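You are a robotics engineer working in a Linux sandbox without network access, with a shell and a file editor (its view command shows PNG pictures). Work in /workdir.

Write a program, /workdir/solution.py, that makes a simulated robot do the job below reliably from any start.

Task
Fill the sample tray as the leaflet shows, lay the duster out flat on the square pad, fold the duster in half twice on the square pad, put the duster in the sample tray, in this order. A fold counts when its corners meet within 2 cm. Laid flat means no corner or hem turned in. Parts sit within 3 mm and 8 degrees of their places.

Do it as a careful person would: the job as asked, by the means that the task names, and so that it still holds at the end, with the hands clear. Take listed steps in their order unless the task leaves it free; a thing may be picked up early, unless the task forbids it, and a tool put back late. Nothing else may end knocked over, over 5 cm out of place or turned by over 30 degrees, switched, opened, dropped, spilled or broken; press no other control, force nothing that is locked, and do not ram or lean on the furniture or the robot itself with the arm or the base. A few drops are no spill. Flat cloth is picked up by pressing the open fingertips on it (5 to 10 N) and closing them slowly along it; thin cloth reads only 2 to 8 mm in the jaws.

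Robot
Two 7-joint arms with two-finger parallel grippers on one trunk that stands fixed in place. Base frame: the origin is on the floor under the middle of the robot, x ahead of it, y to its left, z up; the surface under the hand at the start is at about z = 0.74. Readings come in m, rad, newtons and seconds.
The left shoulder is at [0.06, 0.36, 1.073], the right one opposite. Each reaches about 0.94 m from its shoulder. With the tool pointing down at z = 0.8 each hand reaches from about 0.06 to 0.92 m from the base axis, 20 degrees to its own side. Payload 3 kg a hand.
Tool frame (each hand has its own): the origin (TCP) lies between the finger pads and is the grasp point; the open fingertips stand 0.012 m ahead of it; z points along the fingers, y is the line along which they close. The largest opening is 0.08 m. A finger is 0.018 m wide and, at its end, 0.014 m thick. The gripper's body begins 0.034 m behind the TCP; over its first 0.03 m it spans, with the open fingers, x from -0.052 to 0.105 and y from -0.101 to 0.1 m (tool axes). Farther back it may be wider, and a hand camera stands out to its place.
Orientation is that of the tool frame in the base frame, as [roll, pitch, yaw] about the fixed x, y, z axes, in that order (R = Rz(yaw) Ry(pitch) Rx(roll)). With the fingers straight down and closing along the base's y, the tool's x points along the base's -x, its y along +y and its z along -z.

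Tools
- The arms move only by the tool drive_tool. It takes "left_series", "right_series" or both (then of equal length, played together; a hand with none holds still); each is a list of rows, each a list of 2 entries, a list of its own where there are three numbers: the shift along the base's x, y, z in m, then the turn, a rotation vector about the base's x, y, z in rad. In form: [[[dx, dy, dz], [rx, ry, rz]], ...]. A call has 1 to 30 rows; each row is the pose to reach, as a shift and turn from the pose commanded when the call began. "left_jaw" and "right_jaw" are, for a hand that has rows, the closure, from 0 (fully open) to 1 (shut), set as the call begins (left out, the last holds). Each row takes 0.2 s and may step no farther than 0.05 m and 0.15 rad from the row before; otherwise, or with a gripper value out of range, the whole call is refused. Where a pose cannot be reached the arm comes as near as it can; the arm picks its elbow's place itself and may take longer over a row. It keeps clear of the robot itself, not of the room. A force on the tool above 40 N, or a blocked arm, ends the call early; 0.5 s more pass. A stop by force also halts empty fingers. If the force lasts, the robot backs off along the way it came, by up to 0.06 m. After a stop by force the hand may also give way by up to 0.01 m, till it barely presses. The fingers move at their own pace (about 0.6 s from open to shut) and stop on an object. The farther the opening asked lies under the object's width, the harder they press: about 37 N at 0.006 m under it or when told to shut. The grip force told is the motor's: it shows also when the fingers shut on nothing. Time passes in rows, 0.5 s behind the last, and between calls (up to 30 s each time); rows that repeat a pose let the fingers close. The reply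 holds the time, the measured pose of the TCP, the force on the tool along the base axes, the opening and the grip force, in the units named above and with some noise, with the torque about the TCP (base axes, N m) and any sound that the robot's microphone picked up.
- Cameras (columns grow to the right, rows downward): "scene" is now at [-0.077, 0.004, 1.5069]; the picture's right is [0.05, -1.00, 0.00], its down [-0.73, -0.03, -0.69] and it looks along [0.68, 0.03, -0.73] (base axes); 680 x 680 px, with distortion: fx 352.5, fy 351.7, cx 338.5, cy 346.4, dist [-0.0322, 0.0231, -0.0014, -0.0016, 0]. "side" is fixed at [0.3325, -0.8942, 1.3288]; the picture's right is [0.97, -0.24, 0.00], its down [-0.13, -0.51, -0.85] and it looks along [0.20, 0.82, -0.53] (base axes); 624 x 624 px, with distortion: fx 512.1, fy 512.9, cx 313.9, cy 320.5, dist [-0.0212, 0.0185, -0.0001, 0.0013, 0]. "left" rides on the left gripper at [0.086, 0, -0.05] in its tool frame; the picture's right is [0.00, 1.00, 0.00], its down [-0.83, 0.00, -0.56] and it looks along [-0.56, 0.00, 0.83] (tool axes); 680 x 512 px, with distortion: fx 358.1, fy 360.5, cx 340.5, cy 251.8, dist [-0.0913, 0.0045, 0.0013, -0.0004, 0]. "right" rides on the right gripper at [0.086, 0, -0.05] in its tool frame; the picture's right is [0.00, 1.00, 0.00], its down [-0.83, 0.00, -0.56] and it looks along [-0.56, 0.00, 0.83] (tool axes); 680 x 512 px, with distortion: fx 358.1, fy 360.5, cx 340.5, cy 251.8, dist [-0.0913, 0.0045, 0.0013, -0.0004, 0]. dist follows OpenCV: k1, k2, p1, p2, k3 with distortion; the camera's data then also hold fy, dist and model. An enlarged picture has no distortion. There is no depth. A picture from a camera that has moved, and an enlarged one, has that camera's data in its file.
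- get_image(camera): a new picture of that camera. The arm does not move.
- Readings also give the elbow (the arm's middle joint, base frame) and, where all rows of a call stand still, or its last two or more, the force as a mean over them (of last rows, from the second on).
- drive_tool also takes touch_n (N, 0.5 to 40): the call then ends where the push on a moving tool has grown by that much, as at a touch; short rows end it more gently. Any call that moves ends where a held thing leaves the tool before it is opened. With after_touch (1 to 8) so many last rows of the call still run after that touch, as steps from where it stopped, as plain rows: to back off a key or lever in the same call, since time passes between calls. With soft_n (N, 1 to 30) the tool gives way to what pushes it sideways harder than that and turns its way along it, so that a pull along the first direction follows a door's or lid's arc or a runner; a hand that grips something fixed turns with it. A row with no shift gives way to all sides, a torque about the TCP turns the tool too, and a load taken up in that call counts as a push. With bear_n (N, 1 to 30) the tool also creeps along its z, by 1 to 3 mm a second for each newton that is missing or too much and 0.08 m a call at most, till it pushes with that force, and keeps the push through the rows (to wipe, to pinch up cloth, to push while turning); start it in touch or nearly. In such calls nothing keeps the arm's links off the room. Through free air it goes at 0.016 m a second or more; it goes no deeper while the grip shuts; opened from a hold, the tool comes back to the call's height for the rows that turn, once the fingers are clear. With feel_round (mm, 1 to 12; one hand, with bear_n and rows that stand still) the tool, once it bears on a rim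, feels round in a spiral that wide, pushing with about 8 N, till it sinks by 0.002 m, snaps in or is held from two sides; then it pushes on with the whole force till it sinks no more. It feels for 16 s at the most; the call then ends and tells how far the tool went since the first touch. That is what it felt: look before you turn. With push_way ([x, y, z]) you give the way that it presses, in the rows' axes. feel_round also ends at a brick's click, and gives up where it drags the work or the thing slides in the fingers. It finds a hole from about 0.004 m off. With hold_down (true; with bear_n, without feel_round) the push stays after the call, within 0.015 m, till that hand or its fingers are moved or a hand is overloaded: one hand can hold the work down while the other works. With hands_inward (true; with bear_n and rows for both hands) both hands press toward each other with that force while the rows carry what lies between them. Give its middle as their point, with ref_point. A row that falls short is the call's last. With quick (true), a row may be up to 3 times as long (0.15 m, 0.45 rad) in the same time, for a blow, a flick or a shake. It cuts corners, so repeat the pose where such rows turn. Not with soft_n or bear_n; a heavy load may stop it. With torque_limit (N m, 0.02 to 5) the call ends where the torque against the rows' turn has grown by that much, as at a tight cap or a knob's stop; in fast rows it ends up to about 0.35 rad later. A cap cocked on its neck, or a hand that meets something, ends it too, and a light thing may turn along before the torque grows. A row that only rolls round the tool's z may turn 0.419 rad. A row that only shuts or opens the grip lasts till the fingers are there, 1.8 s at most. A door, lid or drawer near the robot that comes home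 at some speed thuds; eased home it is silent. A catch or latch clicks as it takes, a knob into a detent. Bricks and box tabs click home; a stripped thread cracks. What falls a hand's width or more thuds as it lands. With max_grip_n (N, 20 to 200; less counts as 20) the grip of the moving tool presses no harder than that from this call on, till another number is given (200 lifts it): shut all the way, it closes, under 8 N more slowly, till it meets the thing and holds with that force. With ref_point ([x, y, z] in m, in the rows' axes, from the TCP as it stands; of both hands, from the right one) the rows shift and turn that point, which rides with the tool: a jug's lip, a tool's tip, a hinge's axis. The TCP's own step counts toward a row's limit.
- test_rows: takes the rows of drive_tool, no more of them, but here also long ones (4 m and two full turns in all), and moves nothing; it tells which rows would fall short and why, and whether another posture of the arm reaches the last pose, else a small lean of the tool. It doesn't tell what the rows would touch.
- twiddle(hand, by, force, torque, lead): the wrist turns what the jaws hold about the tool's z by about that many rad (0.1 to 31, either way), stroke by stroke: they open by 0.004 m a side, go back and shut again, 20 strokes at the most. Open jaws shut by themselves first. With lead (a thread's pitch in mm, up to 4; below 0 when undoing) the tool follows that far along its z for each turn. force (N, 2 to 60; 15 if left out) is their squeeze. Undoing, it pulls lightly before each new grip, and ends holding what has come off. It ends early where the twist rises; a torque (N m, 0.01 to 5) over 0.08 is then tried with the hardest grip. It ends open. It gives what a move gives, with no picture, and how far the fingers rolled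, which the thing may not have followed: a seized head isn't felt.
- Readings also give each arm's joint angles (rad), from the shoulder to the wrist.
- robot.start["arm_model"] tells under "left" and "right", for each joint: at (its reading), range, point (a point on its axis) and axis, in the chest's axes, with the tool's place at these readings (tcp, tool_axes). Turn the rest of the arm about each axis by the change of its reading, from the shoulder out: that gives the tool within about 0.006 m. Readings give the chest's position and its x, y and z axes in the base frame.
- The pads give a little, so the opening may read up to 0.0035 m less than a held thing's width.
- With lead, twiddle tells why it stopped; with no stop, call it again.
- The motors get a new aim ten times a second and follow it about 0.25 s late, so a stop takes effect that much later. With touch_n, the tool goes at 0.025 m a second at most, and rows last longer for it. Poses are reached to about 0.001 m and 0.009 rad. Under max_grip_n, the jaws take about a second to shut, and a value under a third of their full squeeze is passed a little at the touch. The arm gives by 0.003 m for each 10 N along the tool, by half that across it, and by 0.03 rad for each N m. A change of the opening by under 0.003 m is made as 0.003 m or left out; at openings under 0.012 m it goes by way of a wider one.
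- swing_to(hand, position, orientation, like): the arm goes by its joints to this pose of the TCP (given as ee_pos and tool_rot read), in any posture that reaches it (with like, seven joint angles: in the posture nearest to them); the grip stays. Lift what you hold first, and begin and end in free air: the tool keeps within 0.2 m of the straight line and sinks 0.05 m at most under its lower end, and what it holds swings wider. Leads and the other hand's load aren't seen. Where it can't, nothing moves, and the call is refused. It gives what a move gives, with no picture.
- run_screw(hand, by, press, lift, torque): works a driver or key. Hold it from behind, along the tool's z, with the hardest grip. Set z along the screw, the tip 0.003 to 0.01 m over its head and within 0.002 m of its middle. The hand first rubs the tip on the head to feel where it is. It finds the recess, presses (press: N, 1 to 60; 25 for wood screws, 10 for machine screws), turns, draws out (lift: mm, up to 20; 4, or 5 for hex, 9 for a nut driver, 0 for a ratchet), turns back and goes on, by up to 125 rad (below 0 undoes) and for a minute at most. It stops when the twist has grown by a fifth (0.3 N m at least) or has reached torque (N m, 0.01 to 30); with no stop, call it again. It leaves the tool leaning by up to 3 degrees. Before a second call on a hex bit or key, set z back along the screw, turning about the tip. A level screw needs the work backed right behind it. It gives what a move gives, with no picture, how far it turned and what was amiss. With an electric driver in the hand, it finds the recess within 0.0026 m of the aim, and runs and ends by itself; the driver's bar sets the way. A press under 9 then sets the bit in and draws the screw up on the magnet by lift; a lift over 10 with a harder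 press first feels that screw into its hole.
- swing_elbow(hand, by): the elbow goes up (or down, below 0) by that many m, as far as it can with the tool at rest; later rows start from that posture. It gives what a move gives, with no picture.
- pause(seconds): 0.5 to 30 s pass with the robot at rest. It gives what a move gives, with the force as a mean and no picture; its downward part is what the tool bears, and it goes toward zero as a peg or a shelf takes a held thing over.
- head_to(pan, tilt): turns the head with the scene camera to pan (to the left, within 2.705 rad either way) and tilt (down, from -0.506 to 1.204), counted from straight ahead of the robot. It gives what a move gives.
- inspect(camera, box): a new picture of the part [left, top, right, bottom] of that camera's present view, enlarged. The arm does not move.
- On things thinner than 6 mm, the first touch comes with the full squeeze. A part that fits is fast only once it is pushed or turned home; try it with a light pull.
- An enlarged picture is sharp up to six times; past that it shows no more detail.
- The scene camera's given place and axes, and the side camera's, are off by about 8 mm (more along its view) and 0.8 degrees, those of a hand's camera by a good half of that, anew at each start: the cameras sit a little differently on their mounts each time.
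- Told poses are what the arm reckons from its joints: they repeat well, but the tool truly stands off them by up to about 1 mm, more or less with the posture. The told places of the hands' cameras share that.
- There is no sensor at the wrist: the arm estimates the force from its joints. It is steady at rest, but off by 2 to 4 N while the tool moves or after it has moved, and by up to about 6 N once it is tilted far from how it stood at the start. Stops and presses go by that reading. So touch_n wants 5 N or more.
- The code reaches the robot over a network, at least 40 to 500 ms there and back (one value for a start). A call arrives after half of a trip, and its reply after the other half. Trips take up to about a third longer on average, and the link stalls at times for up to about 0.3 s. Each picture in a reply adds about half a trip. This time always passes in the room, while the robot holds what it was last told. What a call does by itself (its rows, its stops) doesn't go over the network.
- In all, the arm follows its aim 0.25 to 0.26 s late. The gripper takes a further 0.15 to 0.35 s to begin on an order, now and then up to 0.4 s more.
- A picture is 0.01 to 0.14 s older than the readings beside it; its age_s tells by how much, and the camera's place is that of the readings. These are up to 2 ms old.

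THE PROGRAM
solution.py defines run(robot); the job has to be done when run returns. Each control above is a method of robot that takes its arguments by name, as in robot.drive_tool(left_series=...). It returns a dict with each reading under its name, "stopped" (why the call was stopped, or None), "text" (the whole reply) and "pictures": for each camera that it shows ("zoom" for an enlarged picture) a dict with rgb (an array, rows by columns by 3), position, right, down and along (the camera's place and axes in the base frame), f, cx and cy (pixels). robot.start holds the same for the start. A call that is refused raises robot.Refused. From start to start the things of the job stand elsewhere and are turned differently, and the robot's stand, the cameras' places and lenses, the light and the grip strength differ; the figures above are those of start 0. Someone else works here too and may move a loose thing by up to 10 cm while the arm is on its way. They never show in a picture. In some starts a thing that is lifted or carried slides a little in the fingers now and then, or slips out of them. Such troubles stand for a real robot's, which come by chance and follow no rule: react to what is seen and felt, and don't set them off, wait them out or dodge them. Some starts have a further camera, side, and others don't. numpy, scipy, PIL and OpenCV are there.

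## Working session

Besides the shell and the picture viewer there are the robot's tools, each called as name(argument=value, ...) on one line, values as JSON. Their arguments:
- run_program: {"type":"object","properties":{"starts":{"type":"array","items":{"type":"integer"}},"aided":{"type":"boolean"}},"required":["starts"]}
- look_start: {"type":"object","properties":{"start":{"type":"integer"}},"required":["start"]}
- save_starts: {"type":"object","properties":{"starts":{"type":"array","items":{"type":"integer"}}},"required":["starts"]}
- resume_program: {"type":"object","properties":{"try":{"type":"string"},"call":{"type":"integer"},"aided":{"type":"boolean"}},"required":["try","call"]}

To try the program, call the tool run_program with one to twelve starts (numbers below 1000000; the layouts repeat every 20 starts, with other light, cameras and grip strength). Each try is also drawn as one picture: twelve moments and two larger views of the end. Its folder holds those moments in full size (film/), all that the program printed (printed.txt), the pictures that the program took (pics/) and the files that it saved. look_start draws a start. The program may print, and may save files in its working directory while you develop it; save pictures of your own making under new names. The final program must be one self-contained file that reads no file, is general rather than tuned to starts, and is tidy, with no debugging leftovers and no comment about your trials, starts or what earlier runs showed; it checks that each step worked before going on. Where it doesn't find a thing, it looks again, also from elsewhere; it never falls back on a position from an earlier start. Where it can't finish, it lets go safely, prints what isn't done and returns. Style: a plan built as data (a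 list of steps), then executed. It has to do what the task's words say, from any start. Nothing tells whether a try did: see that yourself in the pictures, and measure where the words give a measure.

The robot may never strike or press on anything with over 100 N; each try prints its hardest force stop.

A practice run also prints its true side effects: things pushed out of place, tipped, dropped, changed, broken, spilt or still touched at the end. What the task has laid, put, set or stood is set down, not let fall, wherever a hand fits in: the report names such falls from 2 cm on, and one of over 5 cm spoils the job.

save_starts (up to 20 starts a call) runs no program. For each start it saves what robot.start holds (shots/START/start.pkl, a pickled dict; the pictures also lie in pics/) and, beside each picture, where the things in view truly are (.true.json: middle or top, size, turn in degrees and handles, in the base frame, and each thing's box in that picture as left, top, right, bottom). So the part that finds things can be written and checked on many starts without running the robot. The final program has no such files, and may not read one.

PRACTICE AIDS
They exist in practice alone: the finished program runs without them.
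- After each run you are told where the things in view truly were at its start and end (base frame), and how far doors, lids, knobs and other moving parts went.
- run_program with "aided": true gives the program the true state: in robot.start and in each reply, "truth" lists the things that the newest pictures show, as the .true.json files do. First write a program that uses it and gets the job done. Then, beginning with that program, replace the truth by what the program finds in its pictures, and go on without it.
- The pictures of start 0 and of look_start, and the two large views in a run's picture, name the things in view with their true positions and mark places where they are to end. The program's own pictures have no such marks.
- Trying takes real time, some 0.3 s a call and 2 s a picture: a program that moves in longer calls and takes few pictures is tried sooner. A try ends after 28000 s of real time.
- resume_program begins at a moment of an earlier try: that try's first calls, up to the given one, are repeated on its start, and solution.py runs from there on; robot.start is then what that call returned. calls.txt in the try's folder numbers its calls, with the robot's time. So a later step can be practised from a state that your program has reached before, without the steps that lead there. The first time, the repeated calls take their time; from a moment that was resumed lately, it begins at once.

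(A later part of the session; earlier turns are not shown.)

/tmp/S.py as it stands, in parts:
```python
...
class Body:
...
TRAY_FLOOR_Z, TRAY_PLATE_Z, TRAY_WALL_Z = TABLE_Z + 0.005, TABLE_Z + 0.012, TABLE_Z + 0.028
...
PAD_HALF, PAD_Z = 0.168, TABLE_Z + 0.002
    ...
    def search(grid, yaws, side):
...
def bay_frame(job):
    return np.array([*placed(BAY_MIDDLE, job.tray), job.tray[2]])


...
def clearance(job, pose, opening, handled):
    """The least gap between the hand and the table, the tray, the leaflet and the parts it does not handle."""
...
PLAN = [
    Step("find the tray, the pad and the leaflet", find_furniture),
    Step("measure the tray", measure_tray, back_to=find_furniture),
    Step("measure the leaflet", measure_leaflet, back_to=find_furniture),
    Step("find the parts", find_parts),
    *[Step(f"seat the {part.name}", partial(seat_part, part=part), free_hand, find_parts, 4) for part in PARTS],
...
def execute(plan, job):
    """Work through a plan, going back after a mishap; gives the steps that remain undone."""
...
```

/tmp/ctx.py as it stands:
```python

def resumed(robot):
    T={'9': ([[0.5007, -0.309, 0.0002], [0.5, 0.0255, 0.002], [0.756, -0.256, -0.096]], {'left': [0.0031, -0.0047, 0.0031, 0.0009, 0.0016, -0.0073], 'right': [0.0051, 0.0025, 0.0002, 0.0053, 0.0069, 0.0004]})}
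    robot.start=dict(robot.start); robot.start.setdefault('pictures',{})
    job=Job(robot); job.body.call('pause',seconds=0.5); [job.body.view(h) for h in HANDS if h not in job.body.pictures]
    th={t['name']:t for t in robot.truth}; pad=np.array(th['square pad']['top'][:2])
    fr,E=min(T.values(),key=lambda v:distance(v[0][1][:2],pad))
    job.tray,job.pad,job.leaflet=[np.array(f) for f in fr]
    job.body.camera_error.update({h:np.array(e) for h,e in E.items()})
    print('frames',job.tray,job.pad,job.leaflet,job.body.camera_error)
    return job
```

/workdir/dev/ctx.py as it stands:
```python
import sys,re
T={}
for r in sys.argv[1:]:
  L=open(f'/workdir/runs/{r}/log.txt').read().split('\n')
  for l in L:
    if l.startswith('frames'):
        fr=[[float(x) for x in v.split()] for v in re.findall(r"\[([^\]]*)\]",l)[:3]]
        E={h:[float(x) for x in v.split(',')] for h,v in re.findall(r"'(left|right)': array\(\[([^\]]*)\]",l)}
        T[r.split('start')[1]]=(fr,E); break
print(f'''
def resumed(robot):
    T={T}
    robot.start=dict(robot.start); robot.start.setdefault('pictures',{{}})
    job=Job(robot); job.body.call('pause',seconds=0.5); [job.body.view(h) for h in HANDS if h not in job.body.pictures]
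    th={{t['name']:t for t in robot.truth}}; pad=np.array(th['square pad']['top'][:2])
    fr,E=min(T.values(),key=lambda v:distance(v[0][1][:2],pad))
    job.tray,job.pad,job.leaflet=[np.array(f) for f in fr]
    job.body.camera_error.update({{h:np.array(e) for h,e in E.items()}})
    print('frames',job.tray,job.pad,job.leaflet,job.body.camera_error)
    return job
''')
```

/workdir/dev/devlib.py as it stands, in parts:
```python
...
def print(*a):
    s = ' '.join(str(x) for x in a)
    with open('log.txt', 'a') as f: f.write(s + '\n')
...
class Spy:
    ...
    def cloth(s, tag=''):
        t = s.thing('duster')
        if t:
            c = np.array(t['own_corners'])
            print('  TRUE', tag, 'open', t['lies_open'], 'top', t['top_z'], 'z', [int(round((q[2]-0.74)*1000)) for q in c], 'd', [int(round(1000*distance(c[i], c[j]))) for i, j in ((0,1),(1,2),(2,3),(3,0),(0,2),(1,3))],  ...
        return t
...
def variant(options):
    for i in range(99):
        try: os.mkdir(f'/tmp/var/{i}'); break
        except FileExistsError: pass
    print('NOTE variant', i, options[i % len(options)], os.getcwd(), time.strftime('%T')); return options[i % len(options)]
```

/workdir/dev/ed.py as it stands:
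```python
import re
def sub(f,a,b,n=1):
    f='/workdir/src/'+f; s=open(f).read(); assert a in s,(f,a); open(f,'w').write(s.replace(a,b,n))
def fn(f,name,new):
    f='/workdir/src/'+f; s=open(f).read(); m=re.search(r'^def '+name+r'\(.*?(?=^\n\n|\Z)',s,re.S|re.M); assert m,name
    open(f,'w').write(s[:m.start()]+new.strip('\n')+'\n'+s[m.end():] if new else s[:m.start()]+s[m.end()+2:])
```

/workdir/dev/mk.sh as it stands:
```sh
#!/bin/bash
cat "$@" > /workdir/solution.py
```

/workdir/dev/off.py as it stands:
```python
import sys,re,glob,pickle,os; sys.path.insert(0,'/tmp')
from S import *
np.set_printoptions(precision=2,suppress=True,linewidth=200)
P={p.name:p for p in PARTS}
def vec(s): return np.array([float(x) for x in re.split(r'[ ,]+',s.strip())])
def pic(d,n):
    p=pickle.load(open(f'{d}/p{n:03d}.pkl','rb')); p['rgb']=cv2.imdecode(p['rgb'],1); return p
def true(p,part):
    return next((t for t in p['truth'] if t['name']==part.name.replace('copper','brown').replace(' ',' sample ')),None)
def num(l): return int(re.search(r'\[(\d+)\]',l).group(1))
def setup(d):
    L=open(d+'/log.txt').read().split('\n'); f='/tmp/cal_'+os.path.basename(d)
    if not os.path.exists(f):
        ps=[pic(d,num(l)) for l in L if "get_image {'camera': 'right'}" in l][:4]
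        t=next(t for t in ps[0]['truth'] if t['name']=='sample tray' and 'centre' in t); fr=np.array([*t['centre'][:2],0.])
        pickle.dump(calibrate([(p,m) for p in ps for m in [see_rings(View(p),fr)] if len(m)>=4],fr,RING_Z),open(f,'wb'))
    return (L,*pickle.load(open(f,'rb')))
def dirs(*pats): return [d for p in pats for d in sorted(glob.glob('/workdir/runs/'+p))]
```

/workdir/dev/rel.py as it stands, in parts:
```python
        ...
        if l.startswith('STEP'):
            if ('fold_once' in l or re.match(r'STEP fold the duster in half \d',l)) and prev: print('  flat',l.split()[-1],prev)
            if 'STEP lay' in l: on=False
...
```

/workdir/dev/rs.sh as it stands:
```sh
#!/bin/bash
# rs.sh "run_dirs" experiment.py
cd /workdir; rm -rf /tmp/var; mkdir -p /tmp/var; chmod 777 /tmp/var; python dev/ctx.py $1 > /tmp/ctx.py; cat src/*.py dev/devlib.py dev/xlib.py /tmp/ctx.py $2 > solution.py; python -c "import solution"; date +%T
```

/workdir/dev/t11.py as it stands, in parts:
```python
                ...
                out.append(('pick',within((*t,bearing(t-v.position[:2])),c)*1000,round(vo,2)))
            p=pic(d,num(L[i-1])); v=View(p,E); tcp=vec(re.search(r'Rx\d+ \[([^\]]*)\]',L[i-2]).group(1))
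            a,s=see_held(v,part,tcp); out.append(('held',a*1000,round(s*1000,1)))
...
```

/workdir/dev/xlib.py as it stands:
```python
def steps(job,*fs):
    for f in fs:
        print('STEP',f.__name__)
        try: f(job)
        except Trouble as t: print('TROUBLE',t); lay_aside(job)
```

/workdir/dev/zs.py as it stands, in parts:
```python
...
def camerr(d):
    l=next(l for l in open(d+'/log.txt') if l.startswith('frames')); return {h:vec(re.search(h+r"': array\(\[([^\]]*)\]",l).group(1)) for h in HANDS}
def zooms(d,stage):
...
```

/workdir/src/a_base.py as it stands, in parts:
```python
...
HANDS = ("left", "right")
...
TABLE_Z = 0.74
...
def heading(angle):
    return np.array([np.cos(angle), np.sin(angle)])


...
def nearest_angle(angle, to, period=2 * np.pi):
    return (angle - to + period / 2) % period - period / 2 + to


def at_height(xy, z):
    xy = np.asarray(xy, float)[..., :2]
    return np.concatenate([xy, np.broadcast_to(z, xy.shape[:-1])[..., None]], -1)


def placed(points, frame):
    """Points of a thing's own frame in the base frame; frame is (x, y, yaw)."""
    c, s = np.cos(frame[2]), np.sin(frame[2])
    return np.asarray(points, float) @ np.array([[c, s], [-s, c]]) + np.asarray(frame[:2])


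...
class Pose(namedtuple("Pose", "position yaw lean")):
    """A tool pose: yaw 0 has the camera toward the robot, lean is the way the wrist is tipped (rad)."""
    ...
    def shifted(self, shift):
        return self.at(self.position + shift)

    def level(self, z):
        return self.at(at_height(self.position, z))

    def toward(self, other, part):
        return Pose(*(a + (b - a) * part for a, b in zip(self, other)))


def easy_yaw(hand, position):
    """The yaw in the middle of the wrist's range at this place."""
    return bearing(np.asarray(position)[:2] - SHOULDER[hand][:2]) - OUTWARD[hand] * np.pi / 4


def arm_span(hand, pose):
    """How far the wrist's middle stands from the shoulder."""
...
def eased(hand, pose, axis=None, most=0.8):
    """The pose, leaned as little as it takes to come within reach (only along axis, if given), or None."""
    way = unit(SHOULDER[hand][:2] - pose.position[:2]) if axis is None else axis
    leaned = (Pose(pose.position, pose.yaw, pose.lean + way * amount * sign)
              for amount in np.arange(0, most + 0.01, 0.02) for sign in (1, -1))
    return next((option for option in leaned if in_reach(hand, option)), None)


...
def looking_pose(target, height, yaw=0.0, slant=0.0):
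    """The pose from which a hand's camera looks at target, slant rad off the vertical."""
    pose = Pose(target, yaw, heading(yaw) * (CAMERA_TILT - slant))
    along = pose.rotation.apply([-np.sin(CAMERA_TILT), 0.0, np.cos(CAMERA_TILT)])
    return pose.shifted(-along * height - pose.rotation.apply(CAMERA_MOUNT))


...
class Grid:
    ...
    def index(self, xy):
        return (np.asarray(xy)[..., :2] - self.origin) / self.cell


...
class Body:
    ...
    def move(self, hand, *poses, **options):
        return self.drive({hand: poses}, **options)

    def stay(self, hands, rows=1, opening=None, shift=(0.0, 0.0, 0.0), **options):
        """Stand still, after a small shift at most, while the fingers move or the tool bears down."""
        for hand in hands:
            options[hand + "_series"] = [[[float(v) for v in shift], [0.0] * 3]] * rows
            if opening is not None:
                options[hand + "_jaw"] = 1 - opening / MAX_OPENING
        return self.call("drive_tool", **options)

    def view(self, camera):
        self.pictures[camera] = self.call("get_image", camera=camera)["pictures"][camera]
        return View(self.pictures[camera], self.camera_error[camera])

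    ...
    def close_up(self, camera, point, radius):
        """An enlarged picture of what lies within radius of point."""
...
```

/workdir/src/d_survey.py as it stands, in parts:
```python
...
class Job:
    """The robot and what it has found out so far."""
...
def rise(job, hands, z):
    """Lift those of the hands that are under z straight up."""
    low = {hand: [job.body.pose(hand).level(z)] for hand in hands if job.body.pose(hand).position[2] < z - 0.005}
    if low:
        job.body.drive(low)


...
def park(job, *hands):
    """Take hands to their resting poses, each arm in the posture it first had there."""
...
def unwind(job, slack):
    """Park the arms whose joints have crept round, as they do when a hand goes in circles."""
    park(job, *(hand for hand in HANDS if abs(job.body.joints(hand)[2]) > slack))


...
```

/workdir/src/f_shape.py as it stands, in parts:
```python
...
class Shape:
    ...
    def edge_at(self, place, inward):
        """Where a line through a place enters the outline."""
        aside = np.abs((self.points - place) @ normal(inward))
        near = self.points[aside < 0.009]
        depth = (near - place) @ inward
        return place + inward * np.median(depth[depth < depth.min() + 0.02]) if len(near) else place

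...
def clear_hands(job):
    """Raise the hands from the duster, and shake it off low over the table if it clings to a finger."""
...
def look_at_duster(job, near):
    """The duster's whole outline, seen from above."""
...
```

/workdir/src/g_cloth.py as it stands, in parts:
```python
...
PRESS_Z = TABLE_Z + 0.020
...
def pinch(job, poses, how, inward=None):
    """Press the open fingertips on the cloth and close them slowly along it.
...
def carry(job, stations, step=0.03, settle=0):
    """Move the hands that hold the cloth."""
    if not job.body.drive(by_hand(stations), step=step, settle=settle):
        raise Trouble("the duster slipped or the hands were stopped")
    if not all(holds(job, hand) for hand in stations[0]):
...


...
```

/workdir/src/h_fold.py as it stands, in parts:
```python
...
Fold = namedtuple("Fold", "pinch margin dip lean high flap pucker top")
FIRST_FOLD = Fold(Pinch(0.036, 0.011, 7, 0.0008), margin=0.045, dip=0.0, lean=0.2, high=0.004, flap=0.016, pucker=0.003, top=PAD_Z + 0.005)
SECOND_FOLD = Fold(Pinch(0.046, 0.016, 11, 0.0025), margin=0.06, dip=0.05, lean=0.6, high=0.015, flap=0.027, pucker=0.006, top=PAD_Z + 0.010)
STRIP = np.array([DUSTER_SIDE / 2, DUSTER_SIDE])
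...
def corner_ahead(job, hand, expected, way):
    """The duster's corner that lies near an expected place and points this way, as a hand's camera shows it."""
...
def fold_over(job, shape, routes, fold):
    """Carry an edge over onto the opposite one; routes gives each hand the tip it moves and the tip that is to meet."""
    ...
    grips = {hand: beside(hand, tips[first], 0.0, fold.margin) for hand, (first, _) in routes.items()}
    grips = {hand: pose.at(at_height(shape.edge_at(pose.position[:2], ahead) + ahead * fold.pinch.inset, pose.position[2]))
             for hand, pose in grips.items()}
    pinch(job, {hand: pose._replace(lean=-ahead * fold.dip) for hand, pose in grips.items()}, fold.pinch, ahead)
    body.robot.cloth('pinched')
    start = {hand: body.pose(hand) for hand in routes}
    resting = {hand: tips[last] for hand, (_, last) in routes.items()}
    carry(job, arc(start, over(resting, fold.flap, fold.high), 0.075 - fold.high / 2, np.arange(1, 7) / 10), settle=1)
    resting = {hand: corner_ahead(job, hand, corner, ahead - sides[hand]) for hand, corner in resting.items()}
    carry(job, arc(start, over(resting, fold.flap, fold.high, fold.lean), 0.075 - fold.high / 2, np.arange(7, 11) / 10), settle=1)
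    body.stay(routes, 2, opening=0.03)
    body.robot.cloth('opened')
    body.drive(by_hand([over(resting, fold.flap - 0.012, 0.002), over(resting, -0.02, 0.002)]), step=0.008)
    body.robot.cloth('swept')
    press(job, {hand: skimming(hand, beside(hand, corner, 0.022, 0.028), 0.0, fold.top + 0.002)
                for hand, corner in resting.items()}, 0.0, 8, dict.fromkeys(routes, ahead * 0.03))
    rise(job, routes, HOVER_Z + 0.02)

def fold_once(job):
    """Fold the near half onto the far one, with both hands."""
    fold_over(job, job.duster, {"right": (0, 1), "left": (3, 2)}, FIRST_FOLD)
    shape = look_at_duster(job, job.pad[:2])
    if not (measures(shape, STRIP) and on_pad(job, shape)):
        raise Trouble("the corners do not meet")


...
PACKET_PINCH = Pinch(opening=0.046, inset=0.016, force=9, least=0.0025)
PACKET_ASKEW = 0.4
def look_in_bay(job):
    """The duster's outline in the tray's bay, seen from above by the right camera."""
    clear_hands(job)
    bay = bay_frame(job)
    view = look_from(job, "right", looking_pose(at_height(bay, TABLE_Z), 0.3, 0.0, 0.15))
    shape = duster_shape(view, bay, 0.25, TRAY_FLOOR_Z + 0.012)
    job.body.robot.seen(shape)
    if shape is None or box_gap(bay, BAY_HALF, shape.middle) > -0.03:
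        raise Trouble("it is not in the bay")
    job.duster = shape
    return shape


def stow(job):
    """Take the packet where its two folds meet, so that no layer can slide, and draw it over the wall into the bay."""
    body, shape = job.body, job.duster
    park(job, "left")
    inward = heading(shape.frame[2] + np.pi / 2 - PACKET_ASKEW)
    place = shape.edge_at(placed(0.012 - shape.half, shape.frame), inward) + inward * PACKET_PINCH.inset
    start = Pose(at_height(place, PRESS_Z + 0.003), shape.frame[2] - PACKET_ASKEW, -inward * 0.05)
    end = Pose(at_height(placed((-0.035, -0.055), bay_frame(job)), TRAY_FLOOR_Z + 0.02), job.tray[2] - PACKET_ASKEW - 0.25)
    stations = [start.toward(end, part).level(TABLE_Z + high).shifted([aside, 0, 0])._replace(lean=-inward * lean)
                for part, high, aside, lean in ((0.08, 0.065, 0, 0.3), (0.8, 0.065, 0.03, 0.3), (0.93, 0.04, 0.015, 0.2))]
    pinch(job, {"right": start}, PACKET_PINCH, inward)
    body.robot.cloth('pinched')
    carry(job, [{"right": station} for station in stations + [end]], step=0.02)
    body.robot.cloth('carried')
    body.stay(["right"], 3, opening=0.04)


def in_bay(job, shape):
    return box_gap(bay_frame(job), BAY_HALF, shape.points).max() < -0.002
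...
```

View /workdir/view/a.png

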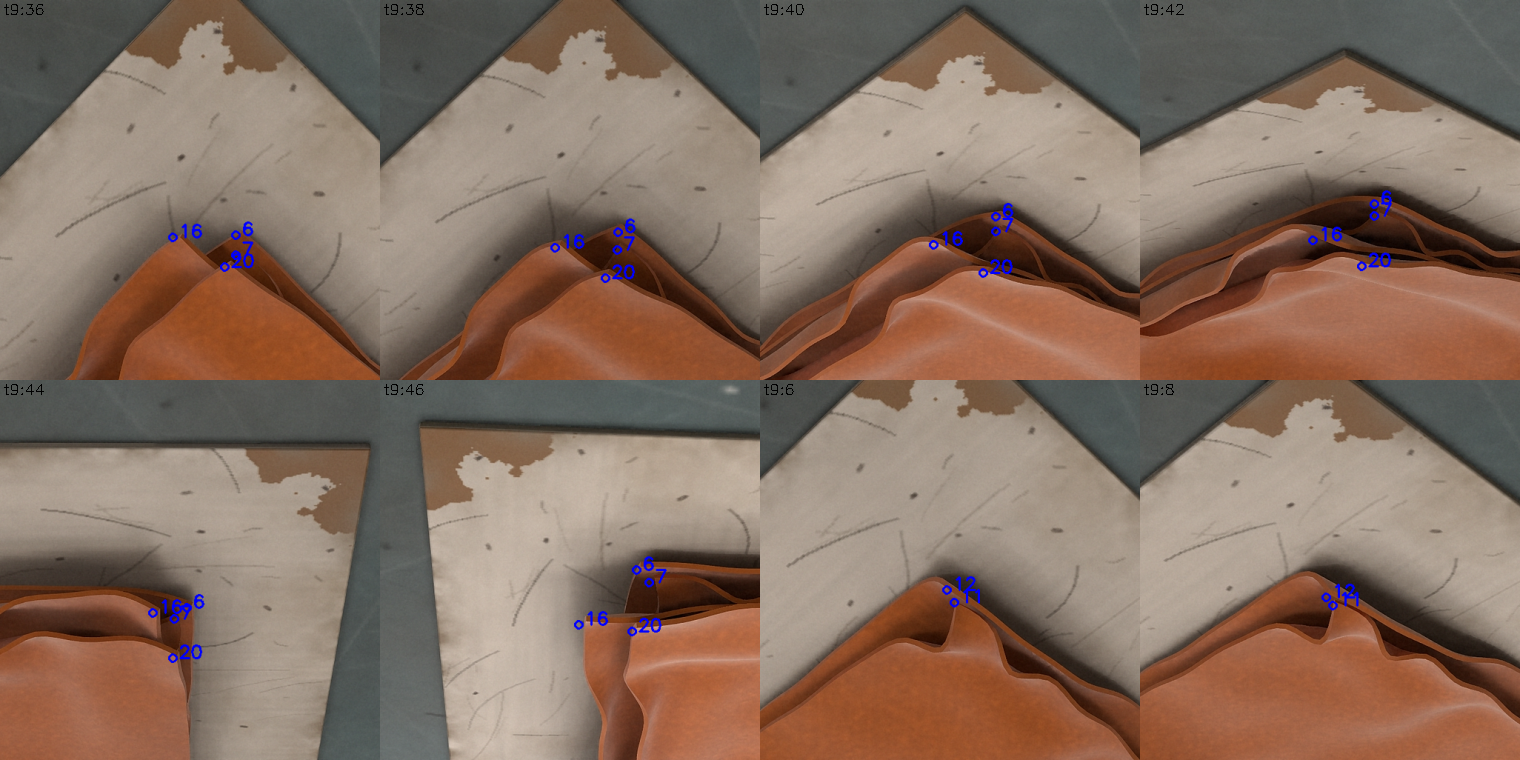

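```bash
cd /workdir/dev; cat > f1.py <<'EOF'
# fold 1 details: per hand, mm. grip: TCP minus carried corner at press; est: seen minus true resting corner; then carried minus resting
from off import *
def corners(l): return np.array(eval(l[l.index('[['):]))*1000
def tcp(l,h): return vec(re.search(h+r'x\d+ \[([^\]]*)\]',l).group(1))*1000
f=lambda v:'('+','.join('%d'%round(x) for x in v)+')'
for d in dirs(*sys.argv[1:]):
    L=open(d+'/log.txt').read().split('\n')
    for i,l in enumerate(L):
        if not (re.match(r'STEP fold the duster in half \d',l) or l=='STEP fold_once'): continue
        j=next((k for k in range(i+1,len(L)) if L[k].startswith('STEP')),len(L)); S=L[i:j]
        if not any('TRUE swept' in s for s in S): continue
        c0=corners(next(s for s in L[i::-1] if 'TRUE' in s)); T={t:corners(next(s for s in S if 'TRUE '+t in s)) for t in ('pinched','ahead','opened','swept')}
        end=corners([s for s in S if 'TRUE  ' in s][0]); pr=next(s for s in S if 'bear_n' in s); rel=next(s for s in S if "_jaw': 0.625" in s); up=next(S[k-1] for k,s in enumerate(S) if 'TRUE pinched' in s)
        for h,H in (('R','right'),('L','left')):
            p=tcp(pr,h); a=np.argmin(np.linalg.norm(c0[:,:2]-p[:2],axis=1)); b=min((k for k in range(4) if k!=a),key=lambda k:abs(c0[k,1]-c0[a,1]))
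            seen=vec(re.findall(r'\[([^\]]*)\]',next(s for s in S if 'AHEAD '+H in s))[-1])*1000; r=tcp(rel,h); sg=np.array([1,1 if h=='R' else -1,1]); Z=[0,0,740]
            print(d[-2:],h,'z0 %d/%d'%(c0[a,2]-740,c0[b,2]-740),'grip',f((p-c0[a])[:2]*sg[:2]),'o',re.search(h+r'x.*?o=0.00(\d\d?)',up).group(1),'est',f((seen-T['ahead'][b,:2])*sg[:2]),'hand',f((r-T['opened'][b])[:2]*sg[:2]),
                  'opened',f((T['opened'][a]-T['opened'][b])*sg),'swept',f((T['swept'][a]-T['swept'][b])*sg),'END',f((end[a]-end[b])*sg),'z%d'%(end[a,2]-740),'rest moved',f((end[b]-T['ahead'][b])[:2]*sg[:2]))
EOF
python f1.py '056*' '055*'
```

```text
41 R z0 8/3 grip (12,47) o 24 est (-4,1) hand (-20,42) opened (-2,-3,11) swept (-1,-4,3) END (-2,-4,8) z11 rest moved (1,0)
41 L z0 11/12 grip (10,43) o 24 est (2,4) hand (-15,45) opened (3,12,2) swept (5,8,-1) END (4,9,1) z10 rest moved (4,0)
44 R z0 3/3 grip (12,46) o 24 est (-2,1) hand (-19,44) opened (-6,3,22) swept (0,3,14) END (-2,3,16) z19 rest moved (0,-2)
44 L z0 3/3 grip (14,45) o 24 est (-6,-1) hand (-23,41) opened (-12,-3,14) swept (-4,-4,9) END (-10,-4,13) z16 rest moved (1,0)
46 R z0 4/7 grip (11,45) o 21 est (-2,2) hand (-17,44) opened (-1,7,20) swept (4,1,5) END (4,2,9) z15 rest moved (0,-2)
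46 L z0 10/7 grip (12,45) o 19 est (0,3) hand (-19,43) opened (10,4,23) swept (16,0,0) END (16,0,0) z3 rest moved (2,0)
46 R z0 10/9 grip (8,42) o 23 est (1,3) hand (-15,46) opened (3,6,4) swept (3,5,-2) END (3,5,1) z8 rest moved (1,-1)
46 L z0 4/3 grip (10,44) o 22 est (-5,0) hand (-22,42) opened (-5,-3,10) swept (-2,-4,4) END (-3,-3,9) z12 rest moved (1,0)
47 R z0 12/6 grip (12,45) o 26 est (0,1) hand (-16,45) opened (4,5,18) swept (8,6,0) END (9,6,4) z7 rest moved (0,-5)
47 L z0 7/19 grip (12,44) o 22 est (4,5) hand (-12,47) opened (-2,5,13) swept (9,3,1) END (9,3,3) z8 rest moved (6,-1)
49 R z0 7/14 grip (12,43) o 22 est (4,2) hand (-16,45) opened (2,4,4) swept (2,3,1) END (1,3,2) z13 rest moved (7,0)
49 L z0 5/8 grip (12,46) o 24 est (0,4) hand (-18,46) opened (-5,0,16) swept (1,-1,7) END (-1,-1,10) z13 rest moved (2,0)
49 R z0 4/17 grip (10,45) o 24 est (6,6) hand (-10,47) opened (-14,13,23) swept (22,13,10) END (23,12,10) z15 rest moved (2,-4)
49 L z0 3/10 grip (12,48) o 24 est (1,2) hand (-18,43) opened (-1,11,15) swept (8,4,1) END (9,2,4) z14 rest moved (4,0)
50 R z0 4/17 grip (12,50) o 26 est (6,2) hand (-11,44) opened (-2,2,17) swept (11,0,8) END (9,0,11) z17 rest moved (5,-1)
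50 L z0 8/15 grip (10,43) o 19 est (-2,4) hand (-19,47) opened (16,17,7) swept (20,7,-12) END (20,7,-12) z3 rest moved (0,-2)
53 R z0 10/3 grip (9,49) o 25 est (-4,2) hand (-23,44) opened (-4,0,21) swept (7,-1,8) END (4,0,14) z17 rest moved (2,-3)
53 L z0 5/3 grip (12,46) o 22 est (-6,1) hand (-22,43) opened (-13,-1,18) swept (-2,1,17) END (-8,-2,15) z18 rest moved (4,0)
58 R z0 7/9 grip (8,46) o 22 est (2,2) hand (-16,46) opened (-4,3,10) swept (3,2,10) END (2,2,12) z15 rest moved (2,-1)
58 L z0 3/3 grip (14,46) o 22 est (-6,1) hand (-22,43) opened (-26,6,28) swept (-1,3,18) END (-1,3,18) z21 rest moved (1,0)
60 R z0 5/27 grip (6,44) o 22 est (11,11) hand (-17,54) opened (3,17,20) swept (19,14,-1) END (18,13,-2) z14 rest moved (11,-2)
60 L z0 7/20 grip (14,45) o 22 est (4,0) hand (-11,46) opened (2,3,4) swept (12,3,4) END (11,3,6) z15 rest moved (6,-6)
42 R z0 7/3 grip (14,48) o 24 est (-2,2) hand (-21,44) opened (0,7,2) swept (0,1,6) END (1,2,4) z7 rest moved (3,1)
42 L z0 3/10 grip (15,44) o 2 est (-2,-2) hand (-17,41) opened (-12,-2,10) swept (2,-1,6) END (-4,-1,8) z17 rest moved (1,-1)
57 R z0 3/12 grip (11,48) o 25 est (4,3) hand (-14,44) opened (-6,6,27) swept (11,2,10) END (12,5,14) z19 rest moved (4,-1)
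57 L z0 9/10 grip (14,43) o 25 est (-1,2) hand (-18,43) opened (5,4,10) swept (13,-1,-1) END (13,-1,-1) z3 rest moved (1,0)
```

```bash
cd /workdir; cat > dev/x.py <<'EOF'
@dev
def run(robot):
    job=resumed(robot); variant(['fence']); s=look_at_duster(job,job.pad[:2]); c=s.tips[2].place
    global SECOND_FOLD
    SECOND_FOLD=SECOND_FOLD._replace(flap=0.021)
    park(job,'right'); fold_over(job,job.duster,{'left':(1,2)},SECOND_FOLD); job.body.view('left'); robot.cloth('folded')
    for high,deep in ((0.004,0.002),(0.004,-0.004),(0.001,-0.002),(0.001,-0.008)):
        p=Pose([c[0]-.03,c[1]+.009+deep,PAD_Z+.0135+high],-np.pi/2)
        job.body.move('left',p.shifted([0,.035,.04]),opening=0.02); job.body.move('left',p.shifted([0,.035,0]),p,step=.008,settle=2); job.body.view('left'); robot.cloth(f'push{high},{deep}')
        job.body.move('left',p.shifted([0,.03,0]),p.shifted([0,.03,.05]),step=.015);  job.body.view('left'); robot.cloth('after')
EOF
dev/rs.sh "040_start9" dev/x.py
```

```text
03:49:34
```

resume_program(try="040_start9", call=107, aided=true)

```text
start 9: the program ran to its end; ended at 277 s after 46 calls; force stops 0; side effects: none; picture: runs/060_start9/film.png
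truly, at the start (base frame, m): gold sample reflector middle [0.403, -0.516, 0.754], turned 93.0 degrees; white sample reflector middle [0.588, -0.691, 0.754], turned 176.0 degrees; silver sample reflector middle [0.64, -0.62, 0.754], turned -170.0 degrees; brown sample reflector middle [0.352, -0.6, 0.754], turned -20.0 degrees; black sample reflector middle [0.592, -0.52, 0.754], turned -40.0 degrees; blue sample lens middle [0.444, -0.597, 0.751], turned -105.0 degrees; pink sample lens middle [0.464, -0.529, 0.751], turned -118.0 degrees; red sample lens middle [0.425, -0.712, 0.751], turned 39.0 degrees; purple sample lens middle [0.662, -0.501, 0.751], turned 139.0 degrees; yellow sample lens middle [0.525, -0.718, 0.751], turned -156.0 degrees; green sample lens middle [0.677, -0.557, 0.751], turned 18.0 degrees; duster middle [0.541, 0.327, 0.756], its own corners [[0.516, 0.395, 0.741], [0.475, 0.328, 0.742], [0.597, 0.248, 0.741], [0.651, 0.41, 0.745]], 37% lying open; square pad top [0.5, 0.025, 0.742], turned -90.0 degrees; sample tray top [0.567, -0.31, 0.745], turned -90.0 degrees; sample tray middle [0.5, -0.31, 0.754], turned -90.0 degrees; sample tray leaflet middle [0.854, -0.266, 0.873], turned -96.0 degrees
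truly, at the end (base frame, m): gold sample reflector middle [0.403, -0.516, 0.754], turned 93.0 degrees; white sample reflector middle [0.588, -0.691, 0.754], turned 176.0 degrees; silver sample reflector middle [0.64, -0.62, 0.754], turned -170.0 degrees; brown sample reflector middle [0.352, -0.6, 0.754], turned -20.0 degrees; black sample reflector middle [0.592, -0.52, 0.754], turned -40.0 degrees; blue sample lens middle [0.444, -0.597, 0.751], turned -105.0 degrees; pink sample lens middle [0.464, -0.529, 0.751], turned -118.0 degrees; red sample lens middle [0.425, -0.712, 0.751], turned 39.0 degrees; purple sample lens middle [0.662, -0.501, 0.751], turned 139.0 degrees; yellow sample lens middle [0.525, -0.718, 0.751], turned -156.0 degrees; green sample lens middle [0.677, -0.557, 0.751], turned 18.0 degrees; duster middle [0.568, 0.091, 0.747], its own corners [[0.641, 0.147, 0.761], [0.635, 0.158, 0.746], [0.633, 0.138, 0.748], [0.636, 0.141, 0.747]], 27% lying open; square pad top [0.5, 0.025, 0.742], turned -90.0 degrees; sample tray top [0.567, -0.31, 0.745], turned -90.0 degrees; sample tray middle [0.5, -0.31, 0.754], turned -90.0 degrees
```

```bash
cd /workdir; d=$(ls -d runs/* | tail -1); ABS=1 python dev/rel.py $(basename $d); grep -E "Error|REFUSED" $d/log.txt | cut -c1-150
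```

```text
== 060_start9 0 fence
    S (628,-113,3) (626,-109,12) (628,148,11) (630,152,12)
   pinched S (608,-105,3) (604,-105,11) (628,147,11) (630,152,12)
   AHEAD left [-4. -3.] [0.6283 0.15  ] 
   ahead S (613,20,80) (609,22,95) (628,147,11) (630,152,12)
   opened P h31 d44 (635,121,43) (632,136,50) (628,148,10) (630,152,12)
   swept P h22 d23 (637,159,24) (631,171,15) (629,149,7) (634,152,7)
   folded P h23 d23 (638,161,18) (632,172,8) (631,149,6) (635,152,5)
   push0.004,0.002 P h22 d22 (639,156,16) (629,169,6) (632,147,4) (635,151,3)
   after P h22 d22 (638,160,17) (632,170,8) (632,148,6) (635,152,5)
   push0.004,-0.004 P h21 d21 (638,149,16) (630,162,6) (632,141,4) (636,144,3)
   after P h21 d21 (639,152,18) (633,163,8) (633,142,6) (636,145,5)
   push0.001,-0.002 P h12 d30 (637,145,35) (633,152,6) (631,140,13) (634,145,9)
   after P h20 d20 (639,152,20) (634,162,7) (633,142,7) (636,145,6)
   push0.001,-0.008 P h10 d32 (638,141,35) (633,146,4) (631,136,14) (634,141,9)
   after P h20 d20 (641,147,21) (635,158,6) (633,138,8) (636,141,7)
```

```bash
cd /workdir/dev; python - <<'EOF'
from ed import *
sub('h_fold.py','''    resting = {hand: corner_ahead(job, hand, corner, ahead - sides[hand]) for hand, corner in resting.items()}
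''','''    for hand, corner in resting.items(): corner_ahead(job, hand, corner, ahead - sides[hand]); print('  TIP', hand, corner)
''')
sub('h_fold.py','flap=0.027','flap=0.033')
sub('h_fold.py','flap=0.016','flap=0.022')
fn('h_fold.py','stow','''
def stow(job):
    """Take the packet where its two folds meet, so that no layer can slide, and draw it over the wall into the bay."""
    body, shape = job.body, job.duster
    inward = heading(shape.frame[2] + np.pi / 2 - PACKET_ASKEW)
    place = shape.edge_at(placed(0.012 - shape.half, shape.frame), inward) + inward * PACKET_PINCH.inset
    start = Pose(at_height(place, PRESS_Z + 0.003), shape.frame[2] - PACKET_ASKEW, -inward * 0.05)
    end = Pose(at_height(placed((-0.035, -0.055), bay_frame(job)), TRAY_FLOOR_Z + 0.02), job.tray[2] - PACKET_ASKEW - 0.25)
    stations = [start.toward(end, part).level(TABLE_Z + high).shifted([aside, 0, 0])._replace(lean=-inward * lean)
                for part, high, aside, lean in ((0.08, 0.065, 0, 0.3), (0.8, 0.065, 0.03, 0.3), (0.93, 0.04, 0.015, 0.2))]
    hand, other = ("right", "left") if arm_span("right", start) < 0.71 else ("left", "right")
    park(job, other)
    pinch(job, {hand: start}, PACKET_PINCH, inward)
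    body.robot.cloth('pinched')
    carry(job, [{hand: station} for station in stations + [end]], step=0.02)
    body.robot.cloth('carried')
    body.stay([hand], 3, opening=0.04)
''')
sub('h_fold.py','''    clear_hands(job)
    bay = bay_frame(job)
''','''    clear_hands(job)
    park(job, "left")
    bay = bay_frame(job)
''')
sub('h_fold.py','''    """Fold the near half onto the far one, with both hands."""
''','''    """Fold the near half onto the far one, with both hands."""
    unwind(job, 0.25)
''')
EOF
cat > e14.py <<'EOF'
def peeks(job,hand,corner,yaw,slants=(.25,.65)):
    for slant in slants:
        p=looking_pose(at_height(corner,0.75),.2+slant*.04,nearest_angle(yaw,easy_yaw(hand,corner)),slant); e=eased(hand,p) or p
        if clearance(job,e,.08,None)<0.005: print('  NOTE no room',hand,slant); continue
        ok=job.body.move(hand,e,opening=0.08); job.body.close_up(hand,at_height(corner,0.75),0.04); print('  ZOOM',job.body.robot.n,ok,e.lean-p.lean,corner)
    rise(job,[hand],TABLE_Z+.2)
measures=lambda shape,size,slack=0: abs(2*shape.half-size).max()<.035
def hooked(step):
    def act(job):
        try: step.action(job)
        finally:
            if step.action is measure_pad: print('frames',job.tray,job.pad,job.leaflet,job.body.camera_error)
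        if step.action is fold_once: park(job,'right'); peeks(job,'left',job.duster.tips[2].place,-2.36,(.25,)); peeks(job,'left',job.duster.tips[1].place,-3.3,(.3,))
        if step.action is fold_twice: peeks(job,'left',job.duster.tips[2].place,-2.36)
        if step.action is settle: peeks(job,'right',job.duster.tips[2].place,3.2); peeks(job,'right',job.duster.tips[2].place,-1.57,(.3,))
    return act
@dev
def run(robot):
    global CAP; CAP=2300
    job=Job(robot); acts={s.action:hooked(s) for s in PLAN}
    plan=[s._replace(action=acts[s.action],back_to=acts.get(s.back_to)) for s in PLAN]
    plan=[s for s in plan if 'seat' not in s.name and 'parts' not in s.name and 'filled' not in s.name]
    undone=execute(plan,job); print('NOTE undone',[s.name for s in undone]); park(job,*HANDS)
EOF
cd ..; dev/mk.sh src/*.py dev/devlib.py dev/e14.py; python -c "import solution"
```

```text
(no output)
```

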